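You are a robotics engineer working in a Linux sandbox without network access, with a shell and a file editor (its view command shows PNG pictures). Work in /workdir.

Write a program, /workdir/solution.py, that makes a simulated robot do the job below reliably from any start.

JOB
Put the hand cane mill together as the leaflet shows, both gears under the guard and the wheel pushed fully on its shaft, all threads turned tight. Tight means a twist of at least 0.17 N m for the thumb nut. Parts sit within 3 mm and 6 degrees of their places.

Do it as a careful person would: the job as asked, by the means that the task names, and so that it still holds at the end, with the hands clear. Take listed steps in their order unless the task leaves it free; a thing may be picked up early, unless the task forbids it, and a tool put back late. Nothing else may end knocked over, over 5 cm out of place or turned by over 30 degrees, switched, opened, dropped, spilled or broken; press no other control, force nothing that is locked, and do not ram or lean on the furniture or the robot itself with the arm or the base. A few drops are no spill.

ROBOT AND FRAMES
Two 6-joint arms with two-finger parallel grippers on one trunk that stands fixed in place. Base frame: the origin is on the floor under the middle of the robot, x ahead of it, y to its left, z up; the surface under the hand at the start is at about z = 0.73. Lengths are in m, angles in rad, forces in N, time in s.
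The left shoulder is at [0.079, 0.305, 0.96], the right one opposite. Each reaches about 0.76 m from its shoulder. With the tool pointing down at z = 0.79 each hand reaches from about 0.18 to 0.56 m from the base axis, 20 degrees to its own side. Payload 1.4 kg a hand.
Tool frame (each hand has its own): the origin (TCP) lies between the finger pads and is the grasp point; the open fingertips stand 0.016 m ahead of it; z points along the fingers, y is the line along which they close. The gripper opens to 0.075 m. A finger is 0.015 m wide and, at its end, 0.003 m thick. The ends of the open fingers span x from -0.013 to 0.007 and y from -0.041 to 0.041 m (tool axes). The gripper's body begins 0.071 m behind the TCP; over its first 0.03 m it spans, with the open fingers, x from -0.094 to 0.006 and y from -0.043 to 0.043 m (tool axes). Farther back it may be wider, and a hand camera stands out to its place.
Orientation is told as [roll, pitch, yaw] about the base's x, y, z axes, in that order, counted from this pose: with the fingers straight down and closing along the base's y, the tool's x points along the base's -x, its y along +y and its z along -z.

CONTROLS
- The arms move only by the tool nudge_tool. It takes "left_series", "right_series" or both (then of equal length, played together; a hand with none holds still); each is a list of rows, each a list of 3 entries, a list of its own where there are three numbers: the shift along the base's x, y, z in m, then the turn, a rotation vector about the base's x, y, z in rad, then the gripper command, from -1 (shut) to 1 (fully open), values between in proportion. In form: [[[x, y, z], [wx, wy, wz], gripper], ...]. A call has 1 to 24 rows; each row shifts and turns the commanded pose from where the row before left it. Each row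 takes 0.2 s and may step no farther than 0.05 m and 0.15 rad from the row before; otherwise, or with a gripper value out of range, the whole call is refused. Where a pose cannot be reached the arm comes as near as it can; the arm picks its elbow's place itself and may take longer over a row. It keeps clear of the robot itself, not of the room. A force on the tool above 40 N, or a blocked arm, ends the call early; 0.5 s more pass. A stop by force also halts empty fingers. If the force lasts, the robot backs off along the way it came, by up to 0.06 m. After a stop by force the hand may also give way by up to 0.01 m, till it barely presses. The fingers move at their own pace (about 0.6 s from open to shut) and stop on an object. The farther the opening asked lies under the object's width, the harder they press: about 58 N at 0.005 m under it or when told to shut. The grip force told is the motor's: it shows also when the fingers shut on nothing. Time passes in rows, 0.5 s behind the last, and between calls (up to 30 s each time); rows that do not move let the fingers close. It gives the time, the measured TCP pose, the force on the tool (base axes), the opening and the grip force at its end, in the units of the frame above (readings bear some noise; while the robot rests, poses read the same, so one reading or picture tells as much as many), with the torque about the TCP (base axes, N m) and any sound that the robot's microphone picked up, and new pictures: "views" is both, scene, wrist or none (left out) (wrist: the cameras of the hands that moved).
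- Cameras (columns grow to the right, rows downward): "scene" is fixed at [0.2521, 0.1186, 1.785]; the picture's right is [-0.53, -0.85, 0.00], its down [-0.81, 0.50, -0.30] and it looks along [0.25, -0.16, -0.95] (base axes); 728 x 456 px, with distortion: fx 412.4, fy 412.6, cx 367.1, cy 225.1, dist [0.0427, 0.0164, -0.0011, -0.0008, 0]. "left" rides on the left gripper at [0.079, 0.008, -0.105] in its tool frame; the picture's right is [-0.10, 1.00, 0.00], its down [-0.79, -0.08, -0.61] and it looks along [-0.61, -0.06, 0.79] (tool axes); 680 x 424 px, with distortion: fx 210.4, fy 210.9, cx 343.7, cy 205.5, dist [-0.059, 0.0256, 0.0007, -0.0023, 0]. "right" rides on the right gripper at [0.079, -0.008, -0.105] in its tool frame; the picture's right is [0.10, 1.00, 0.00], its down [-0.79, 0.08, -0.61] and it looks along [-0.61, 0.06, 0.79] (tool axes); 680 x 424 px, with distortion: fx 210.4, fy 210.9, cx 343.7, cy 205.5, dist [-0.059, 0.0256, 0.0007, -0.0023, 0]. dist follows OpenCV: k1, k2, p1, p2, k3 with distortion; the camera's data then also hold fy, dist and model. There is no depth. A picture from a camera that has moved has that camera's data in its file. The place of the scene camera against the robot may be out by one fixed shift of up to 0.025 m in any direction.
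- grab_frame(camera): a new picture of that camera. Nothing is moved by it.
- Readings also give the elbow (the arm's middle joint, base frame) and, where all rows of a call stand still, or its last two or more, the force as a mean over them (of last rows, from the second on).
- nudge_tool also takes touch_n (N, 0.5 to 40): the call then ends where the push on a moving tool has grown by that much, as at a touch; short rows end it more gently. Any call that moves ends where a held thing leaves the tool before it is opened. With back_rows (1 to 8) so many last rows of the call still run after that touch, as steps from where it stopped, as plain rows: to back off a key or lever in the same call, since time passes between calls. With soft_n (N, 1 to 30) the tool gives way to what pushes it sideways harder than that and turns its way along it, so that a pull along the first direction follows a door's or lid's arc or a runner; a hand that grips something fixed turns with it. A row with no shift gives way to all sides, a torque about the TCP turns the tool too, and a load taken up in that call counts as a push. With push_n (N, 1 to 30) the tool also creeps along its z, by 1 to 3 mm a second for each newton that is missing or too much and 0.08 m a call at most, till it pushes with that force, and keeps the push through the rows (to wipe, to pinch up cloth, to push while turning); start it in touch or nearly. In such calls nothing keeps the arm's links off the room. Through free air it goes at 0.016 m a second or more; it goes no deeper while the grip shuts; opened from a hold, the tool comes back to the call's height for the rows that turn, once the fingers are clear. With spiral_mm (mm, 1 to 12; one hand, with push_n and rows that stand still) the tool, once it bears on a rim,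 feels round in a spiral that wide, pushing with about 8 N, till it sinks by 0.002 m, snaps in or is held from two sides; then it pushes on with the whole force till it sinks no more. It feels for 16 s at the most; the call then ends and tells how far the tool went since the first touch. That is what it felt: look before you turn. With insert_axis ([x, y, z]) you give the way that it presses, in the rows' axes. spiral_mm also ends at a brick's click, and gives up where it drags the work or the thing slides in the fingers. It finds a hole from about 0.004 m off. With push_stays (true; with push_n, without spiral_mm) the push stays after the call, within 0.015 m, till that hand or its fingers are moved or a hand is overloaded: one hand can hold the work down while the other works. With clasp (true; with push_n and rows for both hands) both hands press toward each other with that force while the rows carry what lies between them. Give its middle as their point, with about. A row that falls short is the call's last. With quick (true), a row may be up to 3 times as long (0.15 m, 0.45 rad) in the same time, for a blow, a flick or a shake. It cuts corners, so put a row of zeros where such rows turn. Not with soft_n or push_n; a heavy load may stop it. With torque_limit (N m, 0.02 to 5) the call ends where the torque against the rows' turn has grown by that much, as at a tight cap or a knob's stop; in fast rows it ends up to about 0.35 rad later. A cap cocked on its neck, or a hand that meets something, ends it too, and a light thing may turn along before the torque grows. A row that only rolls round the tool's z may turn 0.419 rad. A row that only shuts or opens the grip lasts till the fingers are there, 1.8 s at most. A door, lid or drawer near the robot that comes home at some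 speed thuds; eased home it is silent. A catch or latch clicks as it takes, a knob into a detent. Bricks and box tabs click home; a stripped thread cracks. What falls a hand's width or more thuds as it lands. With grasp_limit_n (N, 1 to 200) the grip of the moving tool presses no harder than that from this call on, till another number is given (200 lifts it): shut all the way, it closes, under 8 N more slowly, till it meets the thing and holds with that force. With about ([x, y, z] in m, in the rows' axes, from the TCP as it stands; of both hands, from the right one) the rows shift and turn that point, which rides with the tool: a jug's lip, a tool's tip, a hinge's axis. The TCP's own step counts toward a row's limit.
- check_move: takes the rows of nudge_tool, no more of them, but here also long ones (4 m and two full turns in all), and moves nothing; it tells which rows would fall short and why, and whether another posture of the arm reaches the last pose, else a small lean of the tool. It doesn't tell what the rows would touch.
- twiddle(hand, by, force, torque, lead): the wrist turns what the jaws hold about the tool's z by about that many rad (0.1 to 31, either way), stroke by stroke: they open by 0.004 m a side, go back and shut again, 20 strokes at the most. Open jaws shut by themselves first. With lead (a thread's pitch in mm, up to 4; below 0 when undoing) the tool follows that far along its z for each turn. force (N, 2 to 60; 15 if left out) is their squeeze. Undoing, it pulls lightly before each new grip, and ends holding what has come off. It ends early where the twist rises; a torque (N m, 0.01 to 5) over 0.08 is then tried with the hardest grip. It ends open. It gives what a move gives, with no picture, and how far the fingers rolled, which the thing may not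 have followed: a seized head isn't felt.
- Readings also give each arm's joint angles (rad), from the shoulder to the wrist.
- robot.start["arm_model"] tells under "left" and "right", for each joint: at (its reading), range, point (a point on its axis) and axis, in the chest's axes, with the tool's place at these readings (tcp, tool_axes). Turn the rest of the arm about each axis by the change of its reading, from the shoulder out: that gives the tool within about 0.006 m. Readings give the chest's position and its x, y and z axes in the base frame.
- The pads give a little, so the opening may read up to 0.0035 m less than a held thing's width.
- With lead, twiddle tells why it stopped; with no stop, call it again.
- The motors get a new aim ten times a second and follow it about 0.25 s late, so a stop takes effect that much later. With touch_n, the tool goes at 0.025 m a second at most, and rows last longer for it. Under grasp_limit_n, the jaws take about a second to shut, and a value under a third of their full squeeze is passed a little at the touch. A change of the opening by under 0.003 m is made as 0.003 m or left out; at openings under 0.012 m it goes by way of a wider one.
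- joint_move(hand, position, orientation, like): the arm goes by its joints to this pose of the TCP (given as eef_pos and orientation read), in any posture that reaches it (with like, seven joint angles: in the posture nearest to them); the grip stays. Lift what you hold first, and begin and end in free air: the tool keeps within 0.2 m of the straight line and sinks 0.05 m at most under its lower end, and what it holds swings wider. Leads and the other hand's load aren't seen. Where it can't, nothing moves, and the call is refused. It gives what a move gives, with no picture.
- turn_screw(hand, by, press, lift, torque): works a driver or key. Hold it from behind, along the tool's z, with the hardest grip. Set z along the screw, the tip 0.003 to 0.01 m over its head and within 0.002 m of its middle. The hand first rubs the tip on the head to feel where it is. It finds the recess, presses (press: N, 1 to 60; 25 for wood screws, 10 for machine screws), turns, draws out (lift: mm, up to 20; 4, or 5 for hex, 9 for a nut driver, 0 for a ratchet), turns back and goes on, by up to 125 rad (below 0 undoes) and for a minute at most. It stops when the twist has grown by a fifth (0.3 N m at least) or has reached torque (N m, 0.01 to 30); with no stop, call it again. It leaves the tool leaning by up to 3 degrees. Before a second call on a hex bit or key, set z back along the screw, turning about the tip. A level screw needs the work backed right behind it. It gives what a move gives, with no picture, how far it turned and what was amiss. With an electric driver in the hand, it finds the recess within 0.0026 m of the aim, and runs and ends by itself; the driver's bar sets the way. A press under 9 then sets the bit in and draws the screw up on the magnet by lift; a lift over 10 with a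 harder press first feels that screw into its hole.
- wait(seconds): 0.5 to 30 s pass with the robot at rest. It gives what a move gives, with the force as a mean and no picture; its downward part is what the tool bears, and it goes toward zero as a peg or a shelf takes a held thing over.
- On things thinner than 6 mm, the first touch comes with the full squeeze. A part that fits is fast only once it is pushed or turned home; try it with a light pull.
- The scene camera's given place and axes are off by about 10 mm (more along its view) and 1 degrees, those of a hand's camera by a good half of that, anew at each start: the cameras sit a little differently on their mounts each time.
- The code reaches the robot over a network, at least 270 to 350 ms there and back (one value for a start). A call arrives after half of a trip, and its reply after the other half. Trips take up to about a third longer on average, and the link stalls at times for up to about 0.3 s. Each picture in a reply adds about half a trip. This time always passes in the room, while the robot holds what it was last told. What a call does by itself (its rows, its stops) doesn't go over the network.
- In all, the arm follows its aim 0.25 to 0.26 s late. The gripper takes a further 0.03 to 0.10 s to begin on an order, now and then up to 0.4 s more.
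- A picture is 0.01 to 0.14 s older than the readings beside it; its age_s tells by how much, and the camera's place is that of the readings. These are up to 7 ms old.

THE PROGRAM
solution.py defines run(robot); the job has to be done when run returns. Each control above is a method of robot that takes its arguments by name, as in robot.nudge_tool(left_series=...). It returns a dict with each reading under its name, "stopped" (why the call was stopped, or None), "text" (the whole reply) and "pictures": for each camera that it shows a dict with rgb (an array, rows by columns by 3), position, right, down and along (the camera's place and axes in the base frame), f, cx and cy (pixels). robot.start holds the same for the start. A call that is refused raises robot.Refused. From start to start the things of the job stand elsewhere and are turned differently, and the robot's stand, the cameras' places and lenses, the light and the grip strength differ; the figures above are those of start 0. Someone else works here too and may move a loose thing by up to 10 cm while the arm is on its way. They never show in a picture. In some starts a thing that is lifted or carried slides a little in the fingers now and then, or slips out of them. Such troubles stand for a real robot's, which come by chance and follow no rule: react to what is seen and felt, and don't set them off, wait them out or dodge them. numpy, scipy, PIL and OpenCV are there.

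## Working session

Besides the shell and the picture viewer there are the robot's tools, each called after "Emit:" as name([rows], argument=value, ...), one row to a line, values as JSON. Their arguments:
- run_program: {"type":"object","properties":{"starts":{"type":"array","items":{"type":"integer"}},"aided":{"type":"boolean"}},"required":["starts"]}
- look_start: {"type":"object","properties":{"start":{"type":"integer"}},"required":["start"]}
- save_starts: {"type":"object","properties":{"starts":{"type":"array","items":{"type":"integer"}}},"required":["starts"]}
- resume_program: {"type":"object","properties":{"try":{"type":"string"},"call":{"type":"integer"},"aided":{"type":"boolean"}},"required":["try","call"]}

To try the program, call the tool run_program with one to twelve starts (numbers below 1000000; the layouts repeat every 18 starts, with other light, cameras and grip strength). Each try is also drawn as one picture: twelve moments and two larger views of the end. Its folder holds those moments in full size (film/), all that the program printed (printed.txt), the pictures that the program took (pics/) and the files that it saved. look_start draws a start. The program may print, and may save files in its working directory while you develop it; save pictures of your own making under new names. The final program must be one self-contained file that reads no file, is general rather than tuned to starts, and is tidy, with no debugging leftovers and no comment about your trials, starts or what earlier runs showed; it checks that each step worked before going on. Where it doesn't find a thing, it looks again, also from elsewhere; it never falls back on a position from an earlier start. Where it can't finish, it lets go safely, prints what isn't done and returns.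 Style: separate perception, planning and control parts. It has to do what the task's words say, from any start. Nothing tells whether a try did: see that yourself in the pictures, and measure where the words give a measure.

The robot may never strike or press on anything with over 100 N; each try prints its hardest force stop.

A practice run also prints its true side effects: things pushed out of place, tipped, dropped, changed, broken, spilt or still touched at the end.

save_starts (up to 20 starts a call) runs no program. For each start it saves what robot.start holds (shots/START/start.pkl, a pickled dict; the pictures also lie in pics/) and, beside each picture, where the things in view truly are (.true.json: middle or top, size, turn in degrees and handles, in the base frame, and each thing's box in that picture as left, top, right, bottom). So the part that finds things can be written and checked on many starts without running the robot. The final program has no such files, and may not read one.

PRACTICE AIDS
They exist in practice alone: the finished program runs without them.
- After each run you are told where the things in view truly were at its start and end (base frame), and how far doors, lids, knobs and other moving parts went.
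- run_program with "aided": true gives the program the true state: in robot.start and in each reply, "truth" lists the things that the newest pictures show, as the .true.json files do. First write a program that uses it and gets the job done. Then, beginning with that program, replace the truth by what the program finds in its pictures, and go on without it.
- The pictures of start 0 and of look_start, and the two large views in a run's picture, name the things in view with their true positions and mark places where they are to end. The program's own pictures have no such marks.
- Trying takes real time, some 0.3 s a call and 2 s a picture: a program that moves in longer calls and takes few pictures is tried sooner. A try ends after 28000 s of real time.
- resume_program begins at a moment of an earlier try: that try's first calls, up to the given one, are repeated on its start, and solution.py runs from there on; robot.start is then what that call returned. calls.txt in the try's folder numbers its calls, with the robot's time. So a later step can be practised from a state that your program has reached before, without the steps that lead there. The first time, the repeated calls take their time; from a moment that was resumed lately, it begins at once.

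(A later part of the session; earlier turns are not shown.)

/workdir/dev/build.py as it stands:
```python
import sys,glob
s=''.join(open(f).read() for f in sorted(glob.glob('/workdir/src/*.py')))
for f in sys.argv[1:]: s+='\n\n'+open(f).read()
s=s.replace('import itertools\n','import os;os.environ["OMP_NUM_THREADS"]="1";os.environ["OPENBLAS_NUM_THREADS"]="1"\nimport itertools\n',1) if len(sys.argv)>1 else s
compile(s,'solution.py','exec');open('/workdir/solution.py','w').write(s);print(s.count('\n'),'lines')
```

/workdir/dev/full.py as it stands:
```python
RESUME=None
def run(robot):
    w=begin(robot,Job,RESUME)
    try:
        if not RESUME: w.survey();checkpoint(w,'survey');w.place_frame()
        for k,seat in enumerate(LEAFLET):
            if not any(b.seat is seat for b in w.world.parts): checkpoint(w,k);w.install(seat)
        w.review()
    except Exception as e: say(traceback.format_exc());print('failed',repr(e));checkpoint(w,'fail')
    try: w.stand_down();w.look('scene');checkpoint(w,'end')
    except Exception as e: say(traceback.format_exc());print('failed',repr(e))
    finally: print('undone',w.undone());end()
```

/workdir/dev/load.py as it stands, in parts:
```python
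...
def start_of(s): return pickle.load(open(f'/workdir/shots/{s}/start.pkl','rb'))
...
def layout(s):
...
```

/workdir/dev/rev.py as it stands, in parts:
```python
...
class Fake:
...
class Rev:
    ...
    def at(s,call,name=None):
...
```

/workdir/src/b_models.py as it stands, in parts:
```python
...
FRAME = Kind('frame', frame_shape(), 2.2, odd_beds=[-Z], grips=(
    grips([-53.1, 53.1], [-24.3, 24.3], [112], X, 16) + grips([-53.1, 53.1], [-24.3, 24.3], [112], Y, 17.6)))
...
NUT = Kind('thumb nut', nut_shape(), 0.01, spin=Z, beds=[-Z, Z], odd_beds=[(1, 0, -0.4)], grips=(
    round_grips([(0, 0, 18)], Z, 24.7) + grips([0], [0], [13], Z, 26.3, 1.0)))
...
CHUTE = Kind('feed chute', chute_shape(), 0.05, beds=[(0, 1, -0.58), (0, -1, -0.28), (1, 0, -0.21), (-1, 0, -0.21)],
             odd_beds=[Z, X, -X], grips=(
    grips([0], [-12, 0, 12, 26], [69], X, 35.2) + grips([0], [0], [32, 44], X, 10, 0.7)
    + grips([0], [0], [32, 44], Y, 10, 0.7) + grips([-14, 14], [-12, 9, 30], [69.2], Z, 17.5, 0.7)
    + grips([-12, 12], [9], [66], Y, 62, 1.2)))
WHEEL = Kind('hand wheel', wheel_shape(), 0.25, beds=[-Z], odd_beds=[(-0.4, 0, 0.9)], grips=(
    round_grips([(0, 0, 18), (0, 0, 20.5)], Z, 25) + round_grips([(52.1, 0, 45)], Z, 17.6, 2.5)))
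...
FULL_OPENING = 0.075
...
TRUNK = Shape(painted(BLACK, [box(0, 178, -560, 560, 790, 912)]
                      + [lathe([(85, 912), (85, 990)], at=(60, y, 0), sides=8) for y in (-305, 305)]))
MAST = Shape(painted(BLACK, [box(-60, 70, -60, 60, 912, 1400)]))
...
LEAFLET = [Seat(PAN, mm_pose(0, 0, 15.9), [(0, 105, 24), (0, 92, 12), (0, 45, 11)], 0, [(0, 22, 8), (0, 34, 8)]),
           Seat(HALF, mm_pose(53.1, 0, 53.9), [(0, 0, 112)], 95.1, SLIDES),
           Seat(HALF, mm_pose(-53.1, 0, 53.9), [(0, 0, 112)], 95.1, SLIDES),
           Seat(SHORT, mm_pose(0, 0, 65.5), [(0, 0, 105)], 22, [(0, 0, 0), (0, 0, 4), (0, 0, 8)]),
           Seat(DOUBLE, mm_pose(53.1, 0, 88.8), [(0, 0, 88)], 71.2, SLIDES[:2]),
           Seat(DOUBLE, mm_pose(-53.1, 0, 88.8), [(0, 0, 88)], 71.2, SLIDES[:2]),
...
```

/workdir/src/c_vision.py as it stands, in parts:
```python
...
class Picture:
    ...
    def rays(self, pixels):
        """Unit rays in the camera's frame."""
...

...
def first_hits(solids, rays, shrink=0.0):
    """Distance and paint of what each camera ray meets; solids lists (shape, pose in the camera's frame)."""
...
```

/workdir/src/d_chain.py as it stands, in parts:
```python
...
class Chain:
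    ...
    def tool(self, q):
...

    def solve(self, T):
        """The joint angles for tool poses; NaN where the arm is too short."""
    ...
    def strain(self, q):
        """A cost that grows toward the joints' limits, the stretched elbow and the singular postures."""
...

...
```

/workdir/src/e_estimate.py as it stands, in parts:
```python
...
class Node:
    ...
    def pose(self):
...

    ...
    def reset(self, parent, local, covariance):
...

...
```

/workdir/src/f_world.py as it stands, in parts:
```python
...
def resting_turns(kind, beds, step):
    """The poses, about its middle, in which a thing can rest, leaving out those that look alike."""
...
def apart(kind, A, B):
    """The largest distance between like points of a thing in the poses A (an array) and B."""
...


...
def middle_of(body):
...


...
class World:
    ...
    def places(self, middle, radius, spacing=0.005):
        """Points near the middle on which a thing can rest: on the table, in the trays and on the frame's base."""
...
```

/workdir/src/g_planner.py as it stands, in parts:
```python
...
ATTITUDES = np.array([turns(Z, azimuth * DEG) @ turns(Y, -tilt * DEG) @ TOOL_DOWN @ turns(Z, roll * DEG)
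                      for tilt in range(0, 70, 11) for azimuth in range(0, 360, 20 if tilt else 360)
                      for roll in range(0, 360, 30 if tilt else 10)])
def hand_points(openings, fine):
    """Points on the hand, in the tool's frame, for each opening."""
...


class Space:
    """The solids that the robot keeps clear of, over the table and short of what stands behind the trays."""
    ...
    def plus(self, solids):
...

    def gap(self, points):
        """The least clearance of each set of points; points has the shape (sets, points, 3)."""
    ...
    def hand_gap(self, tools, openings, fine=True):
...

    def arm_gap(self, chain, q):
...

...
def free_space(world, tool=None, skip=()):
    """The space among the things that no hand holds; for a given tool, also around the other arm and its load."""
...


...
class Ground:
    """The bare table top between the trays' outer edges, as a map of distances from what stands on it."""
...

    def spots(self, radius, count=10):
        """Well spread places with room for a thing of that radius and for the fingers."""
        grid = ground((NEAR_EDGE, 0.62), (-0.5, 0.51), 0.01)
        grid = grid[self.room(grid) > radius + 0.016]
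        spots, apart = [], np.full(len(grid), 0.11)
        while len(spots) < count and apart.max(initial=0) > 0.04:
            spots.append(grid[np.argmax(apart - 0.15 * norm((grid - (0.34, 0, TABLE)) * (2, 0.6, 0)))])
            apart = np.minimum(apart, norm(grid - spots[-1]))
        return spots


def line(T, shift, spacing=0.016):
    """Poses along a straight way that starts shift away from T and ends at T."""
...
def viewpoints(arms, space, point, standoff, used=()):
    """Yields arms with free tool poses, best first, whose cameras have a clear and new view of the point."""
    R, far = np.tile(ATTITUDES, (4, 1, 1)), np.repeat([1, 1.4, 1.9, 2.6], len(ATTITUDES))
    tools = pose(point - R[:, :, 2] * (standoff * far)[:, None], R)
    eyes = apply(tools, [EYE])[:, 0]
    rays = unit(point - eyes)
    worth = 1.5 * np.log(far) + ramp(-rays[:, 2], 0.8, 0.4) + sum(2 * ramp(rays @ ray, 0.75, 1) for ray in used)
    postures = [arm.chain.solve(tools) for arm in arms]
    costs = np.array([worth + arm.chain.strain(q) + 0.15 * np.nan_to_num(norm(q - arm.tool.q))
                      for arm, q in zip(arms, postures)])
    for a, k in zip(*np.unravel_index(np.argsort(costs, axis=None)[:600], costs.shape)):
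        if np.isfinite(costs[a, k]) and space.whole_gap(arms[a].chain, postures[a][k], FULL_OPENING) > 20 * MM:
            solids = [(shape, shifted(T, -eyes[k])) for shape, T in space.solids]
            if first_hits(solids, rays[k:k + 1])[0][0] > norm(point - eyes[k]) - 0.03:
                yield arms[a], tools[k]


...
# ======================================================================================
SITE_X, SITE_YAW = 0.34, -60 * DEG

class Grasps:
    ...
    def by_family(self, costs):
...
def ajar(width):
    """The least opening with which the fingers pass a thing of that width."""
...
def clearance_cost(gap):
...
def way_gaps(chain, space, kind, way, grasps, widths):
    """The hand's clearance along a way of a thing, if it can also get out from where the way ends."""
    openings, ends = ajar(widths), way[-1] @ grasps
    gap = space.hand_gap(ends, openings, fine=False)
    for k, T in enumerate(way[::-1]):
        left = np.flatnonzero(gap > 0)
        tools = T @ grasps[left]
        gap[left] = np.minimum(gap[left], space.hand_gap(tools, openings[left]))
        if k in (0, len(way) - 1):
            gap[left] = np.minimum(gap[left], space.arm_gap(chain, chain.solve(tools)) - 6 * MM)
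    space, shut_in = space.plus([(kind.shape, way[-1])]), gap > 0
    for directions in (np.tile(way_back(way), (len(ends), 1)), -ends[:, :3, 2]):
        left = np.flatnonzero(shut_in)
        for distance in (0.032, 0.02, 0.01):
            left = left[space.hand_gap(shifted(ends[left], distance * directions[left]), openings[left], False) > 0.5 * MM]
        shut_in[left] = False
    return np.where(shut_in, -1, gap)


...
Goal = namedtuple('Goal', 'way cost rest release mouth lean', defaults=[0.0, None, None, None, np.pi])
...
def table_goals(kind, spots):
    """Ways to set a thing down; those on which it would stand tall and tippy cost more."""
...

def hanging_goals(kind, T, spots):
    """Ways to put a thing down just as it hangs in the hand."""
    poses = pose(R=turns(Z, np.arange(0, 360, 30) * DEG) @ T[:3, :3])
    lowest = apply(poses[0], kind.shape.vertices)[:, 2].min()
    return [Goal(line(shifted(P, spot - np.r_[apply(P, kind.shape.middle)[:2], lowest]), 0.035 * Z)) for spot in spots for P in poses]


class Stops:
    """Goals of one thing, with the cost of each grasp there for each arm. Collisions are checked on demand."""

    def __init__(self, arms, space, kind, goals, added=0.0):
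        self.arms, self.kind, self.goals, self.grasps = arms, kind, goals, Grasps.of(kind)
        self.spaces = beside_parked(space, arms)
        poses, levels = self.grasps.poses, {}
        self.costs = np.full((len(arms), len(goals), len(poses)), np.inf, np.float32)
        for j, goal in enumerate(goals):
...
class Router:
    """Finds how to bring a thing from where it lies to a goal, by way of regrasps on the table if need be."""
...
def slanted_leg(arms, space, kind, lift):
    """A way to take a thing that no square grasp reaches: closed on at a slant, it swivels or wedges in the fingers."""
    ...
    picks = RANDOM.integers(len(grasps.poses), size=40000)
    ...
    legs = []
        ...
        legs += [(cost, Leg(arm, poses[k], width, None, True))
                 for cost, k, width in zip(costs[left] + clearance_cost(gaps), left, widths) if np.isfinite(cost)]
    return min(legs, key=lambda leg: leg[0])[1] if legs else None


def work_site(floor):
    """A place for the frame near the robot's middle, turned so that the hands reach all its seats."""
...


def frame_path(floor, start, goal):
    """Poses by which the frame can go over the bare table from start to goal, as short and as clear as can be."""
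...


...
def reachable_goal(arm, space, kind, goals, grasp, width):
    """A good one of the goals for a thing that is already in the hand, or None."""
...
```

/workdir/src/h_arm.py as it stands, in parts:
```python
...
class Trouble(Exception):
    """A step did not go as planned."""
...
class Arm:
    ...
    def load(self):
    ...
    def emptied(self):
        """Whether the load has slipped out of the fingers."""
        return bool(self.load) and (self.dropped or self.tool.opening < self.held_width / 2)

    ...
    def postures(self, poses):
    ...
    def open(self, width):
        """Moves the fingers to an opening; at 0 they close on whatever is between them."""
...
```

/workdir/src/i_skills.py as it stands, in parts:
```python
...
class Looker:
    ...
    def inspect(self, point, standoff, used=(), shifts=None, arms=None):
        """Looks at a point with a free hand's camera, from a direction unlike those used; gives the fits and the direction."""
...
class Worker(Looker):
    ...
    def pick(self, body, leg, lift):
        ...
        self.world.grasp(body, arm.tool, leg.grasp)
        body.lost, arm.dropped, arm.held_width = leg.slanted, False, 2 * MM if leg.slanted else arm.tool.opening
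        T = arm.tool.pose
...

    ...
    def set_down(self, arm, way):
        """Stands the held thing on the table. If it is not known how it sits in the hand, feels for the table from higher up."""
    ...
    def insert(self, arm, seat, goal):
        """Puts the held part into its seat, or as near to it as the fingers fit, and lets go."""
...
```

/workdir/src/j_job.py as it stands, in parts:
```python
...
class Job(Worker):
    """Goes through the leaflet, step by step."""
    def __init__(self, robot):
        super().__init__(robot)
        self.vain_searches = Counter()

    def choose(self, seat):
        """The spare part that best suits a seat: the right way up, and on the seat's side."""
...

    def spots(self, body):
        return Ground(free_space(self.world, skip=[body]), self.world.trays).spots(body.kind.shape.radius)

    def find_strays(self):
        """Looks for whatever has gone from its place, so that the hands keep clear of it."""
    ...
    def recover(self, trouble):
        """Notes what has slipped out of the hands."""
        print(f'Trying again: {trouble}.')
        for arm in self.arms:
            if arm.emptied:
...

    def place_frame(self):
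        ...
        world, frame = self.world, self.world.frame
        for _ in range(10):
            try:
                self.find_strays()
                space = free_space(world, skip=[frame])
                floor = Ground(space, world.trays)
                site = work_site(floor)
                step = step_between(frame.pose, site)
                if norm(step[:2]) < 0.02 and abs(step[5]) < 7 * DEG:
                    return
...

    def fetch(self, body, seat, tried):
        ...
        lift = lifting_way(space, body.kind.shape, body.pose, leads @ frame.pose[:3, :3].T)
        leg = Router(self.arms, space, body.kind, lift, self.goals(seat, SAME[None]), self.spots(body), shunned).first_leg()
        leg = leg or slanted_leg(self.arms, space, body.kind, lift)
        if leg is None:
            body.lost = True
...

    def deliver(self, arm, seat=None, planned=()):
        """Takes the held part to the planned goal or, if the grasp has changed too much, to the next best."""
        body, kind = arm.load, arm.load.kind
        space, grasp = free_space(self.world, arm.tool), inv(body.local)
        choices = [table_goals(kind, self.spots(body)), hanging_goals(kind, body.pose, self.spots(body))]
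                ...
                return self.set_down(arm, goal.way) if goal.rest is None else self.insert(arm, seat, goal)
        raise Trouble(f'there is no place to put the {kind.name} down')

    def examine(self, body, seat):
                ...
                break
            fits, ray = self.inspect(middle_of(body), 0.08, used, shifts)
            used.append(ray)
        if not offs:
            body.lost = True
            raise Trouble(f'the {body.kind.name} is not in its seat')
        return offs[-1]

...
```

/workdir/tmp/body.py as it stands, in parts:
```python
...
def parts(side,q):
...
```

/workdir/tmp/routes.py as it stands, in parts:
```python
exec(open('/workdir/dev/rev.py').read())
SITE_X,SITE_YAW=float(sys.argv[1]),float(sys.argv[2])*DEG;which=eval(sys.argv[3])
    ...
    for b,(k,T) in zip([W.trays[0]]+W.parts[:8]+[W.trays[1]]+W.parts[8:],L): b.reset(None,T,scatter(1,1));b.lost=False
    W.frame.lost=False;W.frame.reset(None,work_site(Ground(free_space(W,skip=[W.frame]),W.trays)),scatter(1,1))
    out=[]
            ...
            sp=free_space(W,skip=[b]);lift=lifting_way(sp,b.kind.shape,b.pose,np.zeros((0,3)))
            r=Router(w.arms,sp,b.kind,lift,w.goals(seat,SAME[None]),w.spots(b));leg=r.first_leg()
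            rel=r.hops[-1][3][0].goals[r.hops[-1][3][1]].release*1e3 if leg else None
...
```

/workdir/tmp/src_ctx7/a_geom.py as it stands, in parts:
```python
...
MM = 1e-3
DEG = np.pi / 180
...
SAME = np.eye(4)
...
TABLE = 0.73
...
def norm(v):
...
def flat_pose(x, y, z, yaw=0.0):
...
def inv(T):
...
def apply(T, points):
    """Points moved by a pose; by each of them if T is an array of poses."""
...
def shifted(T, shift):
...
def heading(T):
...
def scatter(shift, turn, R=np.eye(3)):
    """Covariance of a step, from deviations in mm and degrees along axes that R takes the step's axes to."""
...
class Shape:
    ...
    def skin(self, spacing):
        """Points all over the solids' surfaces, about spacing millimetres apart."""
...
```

```bash
cd /workdir && cat > tmp/e1.py <<'E'
import sys;sys.path.insert(0,'/workdir/dev');from ed import *
G='g_planner.py'
cut(G,"    for a, k in zip(*np.unravel_index(np.argsort(costs, axis=None)[:600], costs.shape)):","\n\n\n# ====",'''    order = np.argsort(costs, axis=None)[:np.isfinite(costs).sum()]
    for batch in np.array_split(order, len(order) // 100 + 1):
        batch = batch[space.hand_gap(tools[batch % len(tools)], FULL_OPENING, False) > 20 * MM]
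        for a, k in zip(*np.unravel_index(batch, costs.shape)):
            solids = [(shape, shifted(T, -eyes[k])) for shape, T in space.solids]
            if (space.arm_gap(arms[a].chain, postures[a][k:k + 1])[0] > 20 * MM
                    and first_hits(solids, rays[k:k + 1])[0][0] > norm(point - eyes[k]) - 0.03):
                yield arms[a], tools[k]''')
sub(G,"SITE_X, SITE_YAW = 0.34, -60 * DEG","SITE_YAW = -45 * DEG")
cut(G,"def work_site(","def frame_path",'''def work_site(floor, arms, frame):
    """A place near the robot's middle where the hands reach all seats of the frame, the farther thumb nut too."""
    sites = np.array([flat_pose(x, y, TABLE, SITE_YAW) for x in (0.33, 0.34, 0.35) for y in np.arange(-0.2, 0.2, 0.01)])
    studs = apply(sites, [seat.pose[:3, 3] for seat in LEAFLET if seat.kind is NUT])
    reach = np.min([norm((studs - arm.chain.mount[:3, 3])[..., :2]) for arm in arms], axis=0).max(1)
    room = np.minimum(floor.room(apply(sites, FRAME.shape.skin(10))).min(1), 0.015)
    x, y = sites[:, :2, 3].T
    return sites[np.argmax(room - 0.25 * np.maximum(reach - 0.4, 0) + 0.1 * x - 0.04 * abs(y) - 0.01 * abs(y - frame[1, 3]))]


''')
sub(G,"space, shut_in = space.plus([(kind.shape, way[-1])]), gap > 0","space, shut_in = space.plus([(kind.shape, way[-1])] if kind else []), gap > 0")
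sub(G,'''"""The hand's clearance along a way of a thing, if it can also get out from where the way ends."""''','''"""The hand's clearance along a way of a thing, if it can also get out where the way ends (past the thing, if given)."""''')
cut(G,"def hanging_goals(","class Stops",'''def hanging_goals(kind, local, opening, spots):
    """Ways to put a held thing down on whichever corner comes lowest. The lower its middle ends, the better."""
    tools = pose(R=ATTITUDES[::7])
    poses, hand = tools @ local, apply(tools, hand_points(ajar(opening), True))
    origins = apply(poses, [kind.shape.middle])[:, 0]
    heights = origins[:, 2] - np.minimum(apply(poses, kind.shape.vertices)[..., 2].min(1), hand[..., 2].min(1) - 3 * MM)
    return [Goal(line(shifted(T, spot - origin + height * Z), 0.035 * Z), 40 * height)
            for spot in spots for T, origin, height in zip(poses, origins, heights)]


''')
sub(G,"for cost, k, width in zip(costs[left] + clearance_cost(gaps), left, widths) if np.isfinite(cost)]","for cost, k, width in zip(costs[left] + clearance_cost(gaps), left, widths) if cost < np.inf and width < 0.066]")
sub(G,"while len(spots) < count and apart.max(initial=0) > 0.04:","while len(spots) < count and apart.max(initial=0) > 0.02:")
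sub(G,"def spots(self, radius, count=10):","def spots(self, radius, count):")
J='j_job.py'
sub(J,"site = work_site(floor)","site = work_site(floor, self.arms, frame.pose)")
sub(J,"for _ in range(10):\n            try:\n                self.find_strays()\n                space","for attempt in range(10):\n            try:\n                self.find_strays()\n                space")
sub(J,"if norm(step[:2]) < 0.02 and abs(step[5]) < 7 * DEG:","if max(norm(step[:2]) / 0.011, abs(step[5]) / (4 * DEG)) < max(attempt / 3, 1):")
sub(J,'''    def spots(self, body):
        return Ground(free_space(self.world, skip=[body]), self.world.trays).spots(body.kind.shape.radius)''','''    def spots(self, body, count=10):
        return Ground(free_space(self.world, skip=[body]), self.world.trays).spots(body.kind.shape.radius, count)''')
cut(J,"        leg = Router(self.arms","        if leg is None:",'''        routers = (Router(self.arms, space, body.kind, lift, self.goals(seat, SAME[None]), self.spots(body, count), shunned)
                   for count in (10, 36))
        leg = next(filter(None, map(Router.first_leg, routers)), None) or slanted_leg(self.arms, space, body.kind, lift)
''')
cut(J,"        body, kind = arm.load, arm.load.kind\n        space, grasp","        raise Trouble(f'there is no place",'''        body, kind, width = arm.load, arm.load.kind, arm.tool.opening
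        space, grasp = free_space(self.world, arm.tool), inv(body.local)

        def choices():
            if planned and not body.lost:
                yield kind, planned
                yield kind, self.goals(seat, kind.twins)
            if not body.lost:
                yield kind, table_goals(kind, self.spots(body))
            yield None, hanging_goals(kind, body.local, width, self.spots(body))

        for obstacle, goals in choices():
            goal = reachable_goal(arm, space, obstacle, goals, grasp, width)
            if goal:
                return self.set_down(arm, goal.way) if goal.rest is None else self.insert(arm, seat, goal)
''')
sub(J,'''            fits, ray = self.inspect(middle_of(body), 0.08, used, shifts)
''','''            try:
                fits, ray = self.inspect(middle_of(body), 0.08, used, shifts)
            except Trouble:
                break
''')
sub(J,'''        print(f'Trying again: {trouble}.')
''','''        if str(trouble) != self.last_trouble:
            print(f'Trying again: {trouble}.')
        self.last_trouble = str(trouble)
''')
sub(J,"self.vain_searches = Counter()","self.vain_searches, self.last_trouble = Counter(), ''")
sub('i_skills.py',"body.lost, arm.dropped, arm.held_width = leg.slanted, False, 2 * MM if leg.slanted else arm.tool.opening","body.lost, arm.dropped, arm.held_width = leg.slanted, False, arm.tool.opening")
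sub('h_arm.py',"        return bool(self.load) and (self.dropped or self.tool.opening < self.held_width / 2)","        return bool(self.load) and (self.dropped or self.tool.opening < min(self.held_width / 2, MM if self.load.lost else 1))")
E
python tmp/e1.py; sed -i 's/work_site(Ground(free_space(W,skip=\[W.frame\]),W.trays))/work_site(Ground(free_space(W,skip=[W.frame]),W.trays),w.arms,F)/; s/^SITE_X,SITE_YAW=.*;which/SITE_YAW=float(sys.argv[2])*DEG;CNT=int(sys.argv[1]);which/; s/w.spots(b))/w.spots(b,CNT))/; s/.y%.2f.%W.frame.pose\[1,3\]/W.frame.pose[:2,3]/' tmp/routes.py
(python tmp/routes.py 10 -45 "[0,9,10,12,14]" $(seq 0 17) > tmp/s0.txt &) ; timeout 560 python tmp/routes.py 36 -45 "[12]" $(seq 0 17) > tmp/s1.txt; sleep 10; paste <(cut -d' ' -f3- tmp/s0.txt) <(awk '{print $(NF-1),$NF}' tmp/s1.txt)
```

```text
0 [ 0.35 -0.08] jui:L4.6/34 top:R0.8 thu:R0.5 fee:inf han:R1.0 t5	fee:inf t0
1 [ 0.33 -0.04] jui:L4.1/34 top:R1.0 thu:R0.5 fee:inf han:R0.8 t3	fee:inf t7
2 [ 0.35 -0.08] jui:LL6.3/34 top:R0.8 thu:R0.5 fee:inf han:R1.0 t5	fee:inf t7
3 [ 0.34 -0.06] jui:L4.7/34 top:R1.2 thu:R0.5 fee:LRLL14.8 han:R1.4 t14	fee:LLL11.7 t35
4 [0.35 0.12] jui:LL7.7/34 top:RL4.4 thu:RL3.8 fee:LRL12.7 han:R4.7 t16	fee:LLL11.0 t52
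5 [0.34 0.1 ] jui:LL6.1/34 top:R2.4 thu:RL3.8 fee:LRL10.7 han:R0.8 t12	fee:LRL10.7 t49
6 [ 0.35 -0.08] jui:L4.6/34 top:R1.2 thu:R0.5 fee:inf han:R1.5 t1	fee:inf t0
7 [ 0.33 -0.04] jui:L5.7/34 top:R1.0 thu:R0.5 fee:inf han:R0.8 t3	fee:inf t5
8 [ 0.35 -0.08] jui:L4.6/34 top:R1.0 thu:R0.5 fee:inf han:R1.8 t3	fee:inf t6
9 [0.34 0.1 ] jui:LL6.1/34 top:R2.4 thu:RL3.8 fee:LRL10.8 han:R0.8 t14	fee:LRL10.6 t61
10 [0.35 0.12] jui:LL7.4/34 top:RL4.4 thu:RL3.8 fee:LLL13.3 han:R4.7 t18	fee:LRL10.7 t47
11 [0.35 0.12] jui:LL6.5/34 top:RL4.4 thu:RL3.8 fee:LRL10.2 han:R0.9 t12	fee:LRL9.9 t46
12 [0.35 0.12] jui:LL6.4/34 top:RL4.4 thu:RL3.8 fee:LRL9.9 han:R1.0 t16	fee:LL8.5 t4
13 [0.35 0.12] jui:LL6.7/34 top:RL4.4 thu:RL3.8 fee:LRL10.3 han:R1.2 t11	fee:LRL10.0 t30
14 [0.35 0.12] jui:LL7.8/34 top:RL4.4 thu:RL3.8 fee:LRL11.6 han:R5.1 t12	fee:LRL10.0 t31
15 [0.35 0.12] jui:LL6.5/34 top:RL4.4 thu:RL3.8 fee:inf han:R0.8 t5	fee:inf t0
16 [0.35 0.12] jui:LL8.0/34 top:RL4.3 thu:RL3.8 fee:LL3.7 han:R1.3 t9	fee:LL3.7 t12
17 [ 0.34 -0.06] jui:L4.7/34 top:R1.1 thu:R0.5 fee:inf han:R1.4 t2	fee:inf t4
```

```bash
cd /workdir && cat > tmp/site.py <<'E'
exec(open('/workdir/dev/rev.py').read())
np.set_printoptions(precision=1,suppress=True,linewidth=200)
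w=Job(Fake(start_of(2)));W=w.world;L,F=layout(2)
for b,(k,T) in zip([W.trays[0]]+W.parts[:8]+[W.trays[1]]+W.parts[8:],L): b.reset(None,T,scatter(1,1));b.lost=False
W.frame.lost=False;W.frame.reset(None,F,scatter(1,1))
def full(st,a,j=0,top=400):
    g=st.grasps;ok=np.argsort(st.costs[a,j])[:min(top,np.isfinite(st.costs[a,j]).sum())];c=np.full(len(g.poses),np.inf)
    if len(ok): c[ok]=st.costs[a,j,ok]+clearance_cost(way_gaps(w.arms[a].chain,st.spaces[a],st.kind,st.goals[j].way,g.poses[ok],g.widths[ok]))
    return g.by_family(c)
E0=Space([(TRUNK,SAME),(MAST,SAME)])
spots=[np.array([x,s*y,TABLE]) for x,y in((.25,.25),(.33,.25),(.33,.38),(.3,.48)) for s in(1,-1)]
def tablecost(kind):
    st=Stops(w.arms,E0,kind,table_goals(kind,spots));g=st.grasps;out=np.full((2,len(g.starts)),np.inf)
    for a in (0,1):
        for r in range(3):
            j=st.costs[a].argmin(0)
            for jj in set(j):
                k=np.flatnonzero((j==jj)&np.isfinite(st.costs[a,jj]))
                if len(k):
                    c=st.costs[a,jj,k]+clearance_cost(way_gaps(w.arms[a].chain,st.spaces[a],kind,st.goals[jj].way,g.poses[k],g.widths[k]))
                    np.minimum.at(out[a],g.family[k],c);st.costs[a,jj,k]=np.inf
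    return out
tc=tablecost(CHUTE);tw=tablecost(WHEEL)
wb=[b for b in W.parts if b.kind is WHEEL][0];sp=free_space(W,skip=[wb]);st=Stops(w.arms,sp,WHEEL,[Goal(line(wb.pose,.04*Z))]);pw=np.array([full(st,a,0,2000) for a in(0,1)])
B={}
for k,seat in enumerate(LEAFLET): B[k]=b=w.choose(seat);b.reset(W.frame,seat.pose,scatter(1,1));b.seat=seat
for x in map(float,sys.argv[1:]):
 for y in (-.08,-.04,0,.04,.08,.12):
  o=[]
  for yaw in (-55,-47,-39,-31):
    W.frame.reset(None,flat_pose(x,y,TABLE,yaw*DEG),scatter(1,1))
    st=Stops(w.arms,free_space(W,skip=W.trays+[B[12],B[13],B[14]]),CHUTE,w.goals(LEAFLET[12],SAME[None]));c=np.array([full(st,a) for a in(0,1)])+tc
    st=Stops(w.arms,free_space(W,skip=W.trays+[B[14]]),WHEEL,w.goals(LEAFLET[14],SAME[None]));cw=np.min([[full(st,a,j,150) for a in(0,1)] for j in range(6)],0)
    studs=apply(W.frame.pose,LEAFLET[10].pose[:3,3]);r=min(norm((studs-a.chain.mount[:3,3])[:2]) for a in w.arms)
    o.append('ch %s%3.1f/%-2d wh %3.1f/%3.1f r%3.0f'%('LR'[c.min(1).argmin()],c.min(),np.isfinite(c).sum(),(cw+pw).min(),(cw+tw).min(),r*1e3))
  print(x,'%5.2f'%y,' | '.join(o),flush=True)
E
(python tmp/site.py 0.33 0.36 > tmp/s0.txt &) ; timeout 570 python tmp/site.py 0.345 0.375 > tmp/s1.txt; sleep 5; cat tmp/s0.txt tmp/s1.txt | sort -s -k1,1n
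```

```text
0.33 -0.08 ch Linf/0  wh 0.8/0.8 r372 | ch Linf/0  wh 0.9/0.8 r379 | ch Linf/0  wh 1.4/1.3 r385 | ch R2.1/3  wh 4.4/3.6 r391
0.33 -0.04 ch Linf/0  wh 0.8/0.8 r394 | ch Linf/0  wh 0.9/0.8 r401 | ch L2.7/2  wh 1.1/1.0 r408 | ch R2.0/4  wh 3.7/3.3 r414
0.33  0.00 ch Linf/0  wh 0.8/0.8 r419 | ch Linf/0  wh 0.8/0.8 r426 | ch L2.1/2  wh 0.9/0.9 r433 | ch L0.8/12 wh 3.6/3.3 r440
0.33  0.04 ch Linf/0  wh 0.8/0.8 r432 | ch Linf/0  wh 0.8/0.8 r430 | ch L2.0/2  wh 0.9/0.8 r427 | ch L0.4/20 wh 3.0/2.7 r423
0.33  0.08 ch Linf/0  wh 0.8/0.8 r406 | ch Linf/0  wh 0.8/0.8 r405 | ch L2.0/2  wh 0.9/0.8 r402 | ch L0.2/24 wh 3.5/3.3 r399
0.33  0.12 ch Linf/0  wh 0.8/0.8 r383 | ch Linf/0  wh 0.8/0.8 r382 | ch L2.0/2  wh 0.9/0.8 r380 | ch L0.2/24 wh 3.5/3.3 r377
0.345 -0.08 ch Linf/0  wh 0.8/0.8 r385 | ch Linf/0  wh 0.9/0.9 r392 | ch Linf/0  wh 1.7/1.6 r398 | ch R0.4/12 wh 6.1/4.0 r404
0.345 -0.04 ch Linf/0  wh 0.8/0.8 r406 | ch L2.2/2  wh 0.9/0.8 r414 | ch L1.8/4  wh 1.3/1.2 r420 | ch R0.3/13 wh 4.2/3.5 r426
0.345  0.00 ch Linf/0  wh 0.8/0.8 r430 | ch L2.0/2  wh 0.8/0.8 r438 | ch L0.6/11 wh 1.0/1.0 r445 | ch R0.3/21 wh 3.7/3.3 r451
0.345  0.04 ch Linf/0  wh 0.8/0.8 r443 | ch L2.0/2  wh 0.8/0.8 r441 | ch L0.4/13 wh 0.9/0.9 r438 | ch R0.3/31 wh 3.6/3.3 r434
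0.345  0.08 ch Linf/0  wh 0.8/0.8 r418 | ch L2.0/2  wh 0.8/0.8 r417 | ch L0.3/13 wh 0.9/0.9 r414 | ch L0.2/40 wh 3.6/3.3 r411
0.345  0.12 ch Linf/0  wh 0.8/0.8 r395 | ch L2.0/2  wh 0.8/0.8 r395 | ch L0.3/13 wh 1.1/1.0 r393 | ch L0.2/46 wh 3.6/3.3 r390
0.36 -0.08 ch L2.8/4  wh 0.9/0.8 r398 | ch Linf/0  wh 1.0/1.0 r405 | ch R2.0/4  wh 3.7/3.3 r411 | ch R0.3/15 wh inf/4.1 r416
0.36 -0.04 ch L1.2/4  wh 0.8/0.8 r419 | ch L1.0/8  wh 0.9/0.8 r426 | ch R1.5/7  wh 1.9/1.7 r432 | ch R0.3/15 wh inf/3.9 r438
0.36  0.00 ch L1.1/4  wh 0.8/0.8 r442 | ch L0.4/11 wh 0.9/0.8 r449 | ch L0.5/19 wh 1.5/1.4 r456 | ch R0.2/23 wh 4.4/3.5 r462
0.36  0.04 ch L1.1/4  wh 0.8/0.8 r455 | ch L0.3/11 wh 0.8/0.8 r453 | ch L0.2/30 wh 1.4/1.3 r450 | ch R0.2/34 wh 4.1/3.5 r446
0.36  0.08 ch L1.1/4  wh 0.8/0.8 r430 | ch L0.3/11 wh 0.8/0.8 r429 | ch L0.2/34 wh 1.5/1.4 r427 | ch R0.2/44 wh 4.0/3.5 r424
0.36  0.12 ch L1.1/4  wh 0.8/0.8 r408 | ch L0.3/11 wh 0.8/0.8 r408 | ch L0.1/34 wh 1.9/1.9 r406 | ch L0.2/53 wh 4.0/3.4 r404
0.375 -0.08 ch L2.3/3  wh 0.9/0.8 r412 | ch Linf/0  wh 1.2/1.1 r418 | ch R0.3/13 wh 4.0/3.4 r424 | ch R0.2/16 wh inf/4.3 r429
0.375 -0.04 ch L0.4/12 wh 0.8/0.8 r431 | ch L1.0/10 wh 0.9/0.9 r438 | ch R0.3/13 wh 3.6/3.3 r445 | ch R0.2/16 wh inf/4.1 r451
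0.375  0.00 ch L0.3/12 wh 0.8/0.8 r454 | ch L0.3/20 wh 0.9/0.8 r461 | ch R0.3/28 wh 3.6/3.3 r468 | ch R0.2/25 wh 6.6/3.9 r474
0.375  0.04 ch L0.3/12 wh 0.8/0.8 r466 | ch L0.2/21 wh 0.9/0.8 r465 | ch L0.2/43 wh 3.5/3.3 r462 | ch R0.2/36 wh 6.1/3.7 r459
0.375  0.08 ch L0.3/12 wh 0.8/0.8 r442 | ch L0.2/21 wh 0.9/0.8 r441 | ch L0.2/53 wh 3.5/3.3 r439 | ch R0.2/44 wh 4.3/3.6 r436
0.375  0.12 ch L0.3/12 wh 0.8/0.8 r421 | ch L0.2/21 wh 0.9/0.8 r421 | ch L0.1/58 wh 1.9/1.8 r419 | ch L0.2/54 wh 4.1/3.5 r417
```

```bash
cd /workdir && cat > tmp/dense.py <<'E'
exec(open('/workdir/dev/rev.py').read())
np.set_printoptions(precision=1,suppress=True,linewidth=200)
def full(st,a,j=0,top=400):
    g=st.grasps;ok=np.argsort(st.costs[a,j])[:min(top,np.isfinite(st.costs[a,j]).sum())];c=np.full(len(g.poses),np.inf)
    if len(ok): c[ok]=st.costs[a,j,ok]+clearance_cost(way_gaps(w.arms[a].chain,st.spaces[a],st.kind,st.goals[j].way,g.poses[ok],g.widths[ok]))
    return c
for s in map(int,sys.argv[1:]):
  w=Job(Fake(start_of(s)));W=w.world;L,F=layout(s)
  for b,(k,T) in zip([W.trays[0]]+W.parts[:8]+[W.trays[1]]+W.parts[8:],L): b.reset(None,T,scatter(1,1));b.lost=False
  W.frame.lost=False;W.frame.reset(None,F,scatter(1,1))
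  for k,seat in enumerate(LEAFLET[:12]): b=w.choose(seat);b.reset(W.frame,seat.pose,scatter(1,1));b.seat=seat
  ch=w.choose(LEAFLET[12]);print(s,'tray',W.trays[0].pose[:2,3]*1e3,heading(W.trays[0].pose)/DEG,W.trays[1].pose[:2,3]*1e3)
  for x,y,yaw in ((.34,0,-60),(.34,-.04,-47),(.35,-.04,-50),(.345,-.04,-40)):
    W.frame.reset(None,flat_pose(x,y,TABLE,yaw*DEG),scatter(1,1));sp=free_space(W,skip=[ch])
    st=Stops(w.arms,sp,CHUTE,w.goals(LEAFLET[12],SAME[None]));c=full(st,0);ok=np.flatnonzero(np.isfinite(c));g=st.grasps
    pts=W.places(np.array([.45,0]),.6,.025);pts=pts[pts[:,2]<TABLE+.01]
    P=shifted(resting_turns(CHUTE,CHUTE.beds[:2],15*DEG)[None],pts[:,None]).reshape(-1,4,4)
    res=[]
    for k in ok:
        T=P@g.poses[k];q=w.arms[0].chain.solve(T);cost=np.maximum(w.arms[0].chain.strain(q),w.arms[0].chain.strain(w.arms[0].chain.solve(shifted(T,.035*Z))))
        f=np.flatnonzero(np.isfinite(cost));f=f[Space([]).hand_gap(T[f],.042,False)>.002]
        f=f[sp.gap(apply(shifted(P[f],.006*Z),CHUTE.shape.skin(10)))>.005];f=f[sp.hand_gap(T[f],.042,False)>.004];f=f[sp.arm_gap(w.arms[0].chain,q[f])>.012]
        res+=[(cost[i]+c[k],k,i) for i in f]
    res.sort();print('  ',x,y,yaw,'seat',len(ok),'stopovers',len(res),[('%.1f'%r[0],(apply(P[r[2]],CHUTE.shape.middle)[:2]*1e3).round().astype(int).tolist(),int(P[r[2]][2,3]*1e3)) for r in res[:40:8]])
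E
(python tmp/dense.py 0 7 17 > tmp/s0.txt &) ; timeout 570 python tmp/dense.py 2 8 3 > tmp/s1.txt; sleep 5; cat tmp/s0.txt tmp/s1.txt
```

```text
0 tray [553.1 240.6] -89.0 [ 548.5 -384.4]
   0.34 0 -60 seat 8 stopovers 0 []
   0.34 -0.04 -47 seat 14 stopovers 1876 [('1.1', [225, -325], 734), ('1.1', [275, 550], 734), ('1.1', [325, -325], 734), ('1.1', [350, -300], 734), ('1.1', [350, 550], 734)]
   0.35 -0.04 -50 seat 15 stopovers 3920 [('0.8', [225, -325], 734), ('0.8', [275, 500], 734), ('0.8', [300, 550], 734), ('0.8', [325, 550], 734), ('0.8', [350, 475], 734)]
   0.345 -0.04 -40 seat 19 stopovers 11241 [('0.8', [400, -250], 740), ('0.8', [475, 275], 740), ('0.8', [500, 200], 740), ('0.8', [525, 150], 740), ('0.8', [575, 325], 740)]
7 tray [555. 340.] -90.0 [ 556.5 -285.4]
   0.34 0 -60 seat 8 stopovers 0 []
   0.34 -0.04 -47 seat 14 stopovers 1852 [('1.1', [225, -325], 734), ('1.1', [275, 550], 734), ('1.1', [325, -325], 734), ('1.1', [350, -300], 734), ('1.1', [350, 525], 734)]
   0.35 -0.04 -50 seat 15 stopovers 3740 [('0.8', [225, -325], 734), ('0.8', [275, 500], 734), ('0.8', [300, 550], 734), ('0.8', [325, 550], 734), ('0.8', [350, 400], 734)]
   0.345 -0.04 -40 seat 19 stopovers 10612 [('0.8', [400, -275], 740), ('0.8', [450, -175], 740), ('0.8', [475, 300], 740), ('0.8', [500, -150], 740), ('0.8', [500, 450], 740)]
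17 tray [607.3 339.2] -88.0 [ 591. -282.]
   0.34 0 -60 seat 8 stopovers 0 []
   0.34 -0.04 -47 seat 14 stopovers 2259 [('1.1', [225, -325], 734), ('1.1', [275, 550], 734), ('1.1', [325, -325], 734), ('1.1', [325, 575], 734), ('1.1', [350, 475], 734)]
   0.35 -0.04 -50 seat 15 stopovers 4453 [('0.8', [225, -325], 734), ('0.8', [275, 500], 734), ('0.8', [300, 550], 734), ('0.8', [325, 525], 734), ('0.8', [350, -275], 734)]
   0.345 -0.04 -40 seat 19 stopovers 12538 [('0.8', [450, -175], 740), ('0.8', [500, 225], 740), ('0.8', [500, 300], 740), ('0.8', [500, 375], 740), ('0.8', [500, 425], 740)]
2 tray [555. 240.] -90.0 [ 544.1 -403.8]
   0.34 0 -60 seat 8 stopovers 0 []
   0.34 -0.04 -47 seat 14 stopovers 1864 [('1.1', [225, -325], 734), ('1.1', [275, 550], 734), ('1.1', [325, -325], 734), ('1.1', [350, 150], 734), ('1.1', [350, 550], 734)]
   0.35 -0.04 -50 seat 15 stopovers 3907 [('0.8', [225, -325], 734), ('0.8', [275, 500], 734), ('0.8', [300, 550], 734), ('0.8', [325, 550], 734), ('0.8', [350, 500], 734)]
   0.345 -0.04 -40 seat 18 stopovers 9211 [('0.8', [375, -275], 740), ('0.8', [475, 250], 740), ('0.8', [500, 125], 740), ('0.8', [525, 150], 740), ('0.8', [525, 300], 740)]
8 tray [604.3 289.8] -78.0 [ 597.5 -347.4]
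   0.34 0 -60 seat 8 stopovers 0 []
   0.34 -0.04 -47 seat 14 stopovers 2228 [('1.1', [225, -325], 734), ('1.1', [275, 550], 734), ('1.1', [325, -325], 734), ('1.1', [325, 575], 734), ('1.1', [350, 475], 734)]
   0.35 -0.04 -50 seat 15 stopovers 4445 [('0.8', [225, -325], 734), ('0.8', [275, 500], 734), ('0.8', [300, 550], 734), ('0.8', [325, 525], 734), ('0.8', [350, -275], 734)]
   0.345 -0.04 -40 seat 19 stopovers 12599 [('0.8', [450, -225], 740), ('0.8', [500, 225], 740), ('0.8', [500, 300], 740), ('0.8', [500, 375], 740), ('0.8', [525, 175], 740)]
3 tray [605. 340.] -90.0 [ 590.3 -293.8]
   0.34 0 -60 seat 8 stopovers 0 []
   0.34 -0.04 -47 seat 14 stopovers 2211 [('1.1', [225, -325], 734), ('1.1', [275, 550], 734), ('1.1', [325, -325], 734), ('1.1', [325, 575], 734), ('1.1', [350, 475], 734)]
   0.35 -0.04 -50 seat 15 stopovers 4361 [('0.8', [225, -325], 734), ('0.8', [275, 500], 734), ('0.8', [300, 550], 734), ('0.8', [325, 525], 734), ('0.8', [350, -275], 734)]
   0.345 -0.04 -40 seat 19 stopovers 12395 [('0.8', [425, -275], 740), ('0.8', [450, 475], 740), ('0.8', [500, 300], 740), ('0.8', [500, 350], 740), ('0.8', [500, 425], 740)]
```

```bash
cd /workdir && cat > tmp/e1.py <<'E'
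import sys;sys.path.insert(0,'/workdir/dev');from ed import *
G='g_planner.py'
sub(G,"SITE_YAW = -45 * DEG","SITE_X, SITE_YAW = 0.345, -41 * DEG")
cut(G,"def work_site(","def frame_path",'''def work_site(floor, arms, frame):
    """A place near the robot's middle where the hands reach all seats of the frame, the farther thumb nut too."""
    sites = np.array([flat_pose(SITE_X, y, TABLE, SITE_YAW) for y in np.arange(-0.045, 0.2, 0.005)])
    studs = apply(sites, [seat.pose[:3, 3] for seat in LEAFLET if seat.kind is NUT])
    reach = np.min([norm((studs - arm.chain.mount[:3, 3])[..., :2]) for arm in arms], axis=0).max(1)
    room, y = np.minimum(floor.room(apply(sites, FRAME.shape.skin(10))).min(1), 0.012), sites[:, 1, 3]
    return sites[np.argmax(room - 0.3 * np.maximum(reach - 0.41, 0) - 0.04 * abs(y) - 0.01 * abs(y - frame[1, 3]))]


''')
E
python tmp/e1.py; sed -i "s/W.frame.pose\[:2,3\],/(W.frame.pose[:2,3]*1e3).round(),'room%.0f'%(1e3*Ground(free_space(W,skip=[W.frame]+W.parts),W.trays).room(apply(W.frame.pose,FRAME.shape.skin(10))).min()),/" tmp/routes.py
(python tmp/routes.py 10 -41 "range(15)" $(seq 0 8) > tmp/s0.txt &) ; timeout 560 python tmp/routes.py 10 -41 "range(15)" $(seq 9 17) > tmp/s1.txt; sleep 10; cat tmp/s0.txt tmp/s1.txt | cut -d' ' -f3- | sed 's/hal:/h/g;s/dou:/d/g'
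```

```text
0 [345. -45.] room36 jui:L4.5/34 hR2.4/12 hL2.2/18 sho:L1.2 dR0.8 dL0.9 lon:R0.4 hR1.9/15 hL2.8/15 top:R0.9 thu:R0.6 thu:L0.5 fee:inf gea:LR6.9 han:R1.1 t16
1 [345.  90.] room21 jui:L4.1/34 hR2.2/12 hL3.8/18 sho:L1.5 dR0.8 dL0.8 lon:R0.4 hR1.9/15 hL2.8/15 top:RL4.3 thu:RL3.8 thu:L0.3 fee:LL3.7 gea:LL6.9 han:R0.8 t14
2 [345. -45.] room36 jui:LL6.2/34 hR2.5/12 hL2.6/18 sho:L1.2 dR0.8 dL0.9 lon:R0.4 hR1.9/15 hL2.8/15 top:R0.9 thu:R0.6 thu:L0.5 fee:LL4.6 gea:LR6.9 han:R1.1 t14
3 [345. -45.] room28 jui:L4.5/34 hR2.1/12 hLL6.6 sho:L1.6 dR0.8 dL0.9 lon:R0.4 hR1.9/15 hL2.8/15 top:R1.0 thu:R0.6 thu:L0.5 fee:LRL12.7 gea:LL6.9 han:R3.7 t17
4 [345. 105.] room14 jui:LL7.7/34 hR2.1/12 hL2.1/18 sho:L2.9/8 dR0.8 dL0.8 lon:R0.4 hR1.9/15 hL2.8/15 top:RL4.4 thu:RL3.8 thu:L0.5 fee:LRL12.3 gea:LL7.0 han:R4.7 t19
5 [345.  90.] room24 jui:LL6.1/34 hR2.1/12 hL3.4/18 sho:L1.7 dR0.8 dL0.8 lon:R0.4 hR1.9/15 hL2.8/15 top:RL4.3 thu:RL3.8 thu:L0.3 fee:LRL10.0 gea:LL6.8 han:R0.8 t13
6 [345. -45.] room36 jui:L4.5/34 hR2.1/12 hL2.3/12 sho:L1.5 dR0.8 dL0.9 lon:R0.4 hR1.9/15 hL2.8/15 top:R1.3 thu:R0.6 thu:L0.5 fee:inf gea:LR6.9 han:R1.5 t6
7 [345.  90.] room24 jui:LL6.1/34 hR2.1/12 hL2.8/18 sho:L1.7 dR0.8 dL0.8 lon:R0.4 hR1.9/15 hL2.8/15 top:RL4.3 thu:RL3.8 thu:L0.3 fee:LRL9.9 gea:LL6.8 han:R0.8 t12
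8 [345. -45.] room36 jui:L4.5/34 hR2.1/12 hL4.7/18 sho:L1.3 dR0.8 dL0.9 lon:R0.4 hR1.9/15 hL2.8/15 top:R1.1 thu:R0.6 thu:L0.5 fee:LRL13.2 gea:LR7.0 han:R3.7 t10
9 [345.  90.] room24 jui:LL6.1/34 hR2.1/12 hL2.1/18 sho:L1.7 dR0.8 dL0.8 lon:R0.4 hR1.9/15 hL2.8/15 top:RL4.3 thu:RL3.8 thu:L0.3 fee:LRL10.2 gea:LL6.8 han:R0.8 t29
10 [345.  90.] room36 jui:LL7.4/34 hR2.1/12 hL3.4/18 sho:L2.6/8 dR0.8 dL0.8 lon:R0.4 hR1.9/15 hL2.8/15 top:RL4.4 thu:RL3.8 thu:L0.4 fee:LRL11.7 gea:LL7.0 han:R4.7 t18
11 [345.  90.] room36 jui:LL6.5/34 hR2.1/12 hL2.1/18 sho:L1.9 dR0.8 dL0.8 lon:R0.4 hR1.9/15 hL2.8/15 top:RL4.4 thu:RL3.8 thu:L0.3 fee:LRL10.1 gea:LL7.0 han:R1.3 t16
12 [345.  90.] room36 jui:LL6.4/34 hR2.1/12 hL2.2/18 sho:L2.7/8 dR0.8 dL0.8 lon:R0.4 hR1.9/15 hL2.8/15 top:RL4.4 thu:RL3.8 thu:L0.3 fee:LRL9.9 gea:LL6.9 han:R1.4 t22
13 [345.  90.] room36 jui:LL6.7/34 hR2.1/12 hL2.9/18 sho:L2.6/8 dR0.8 dL0.8 lon:R0.4 hR1.9/15 hL2.8/15 top:RL4.4 thu:RL3.8 thu:L0.3 fee:LRL11.1 gea:LL6.9 han:R1.6 t20
14 [345.  90.] room30 jui:LL7.8/34 hR2.5/18 hLL6.7 sho:L3.0/8 dR0.8 dL0.8 lon:R0.4 hR1.9/15 hL2.8/15 top:RL4.4 thu:RL3.8 thu:L0.6 fee:LRL10.3 gea:LL7.0 han:R5.1 t16
15 [345.  90.] room36 jui:LL6.5/34 hR2.1/12 hL1.5 sho:L2.0 dR0.8 dL0.8 lon:R0.4 hR1.9/15 hL2.8/15 top:RL4.5 thu:RL3.8 thu:L0.3 fee:inf gea:LL7.0 han:R1.2 t8
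16 [345.  90.] room14 jui:LL8.0/34 hR2.1/12 hL3.8/18 sho:L7.0/8 dR0.8 dL0.8 lon:R0.4 hR1.9/15 hL2.8/15 top:RL4.3 thu:RL3.8 thu:L0.9 fee:LL3.8 gea:LL6.9 han:R1.7 t8
17 [345.  90.] room36 jui:LL6.4/34 hR2.1/12 hL2.1/18 sho:L1.6 dR0.8 dL0.8 lon:R0.4 hR1.9/15 hL2.8/15 top:RL4.4 thu:RL3.8 thu:L0.3 fee:inf gea:LL7.0 han:R1.2 t9
```

```bash
cd /workdir && for s in 0 5 8 9 10 12; do awk '/CHECKPOINT 14/{f=1} f' runs/017_start$s/log.txt | grep -E "pick hand|TROUBLE" | sed -E 's/ +/ /g' | cut -c1-130 | head -4; done; python dev/build.py dev/wrap.py dev/full.py; python -c "import ast;ast.parse(open('solution.py').read())"
```

```text
1049 pick hand_wheel17 right w25 g[ 2.2 3.9 24.5] z[-37 -64 -67] seat 
1286 pick hand_wheel17 right w25 g[-4.5 0. 24.5] z[ 74 0 -67] seat 
1138 pick hand_wheel17 right w25 g[-2. 3.5 25. ] z[ 33 -58 -74] seat 
1198 pick hand_wheel17 right w25 g[-4. 4. 22.4] z[ 67 -67 -31] seat 
971 pick hand_wheel17 right w25 g[-4.5 0. 24.5] z[ 74 0 -67] seat 
963 pick hand_wheel17 right w25 g[-2. 3.5 25. ] z[ 33 -58 -74] seat 
1472 pick hand_wheel17 right w25 g[-2. 3.5 25. ] z[ 33 -58 -74] seat 
2956 lines
```

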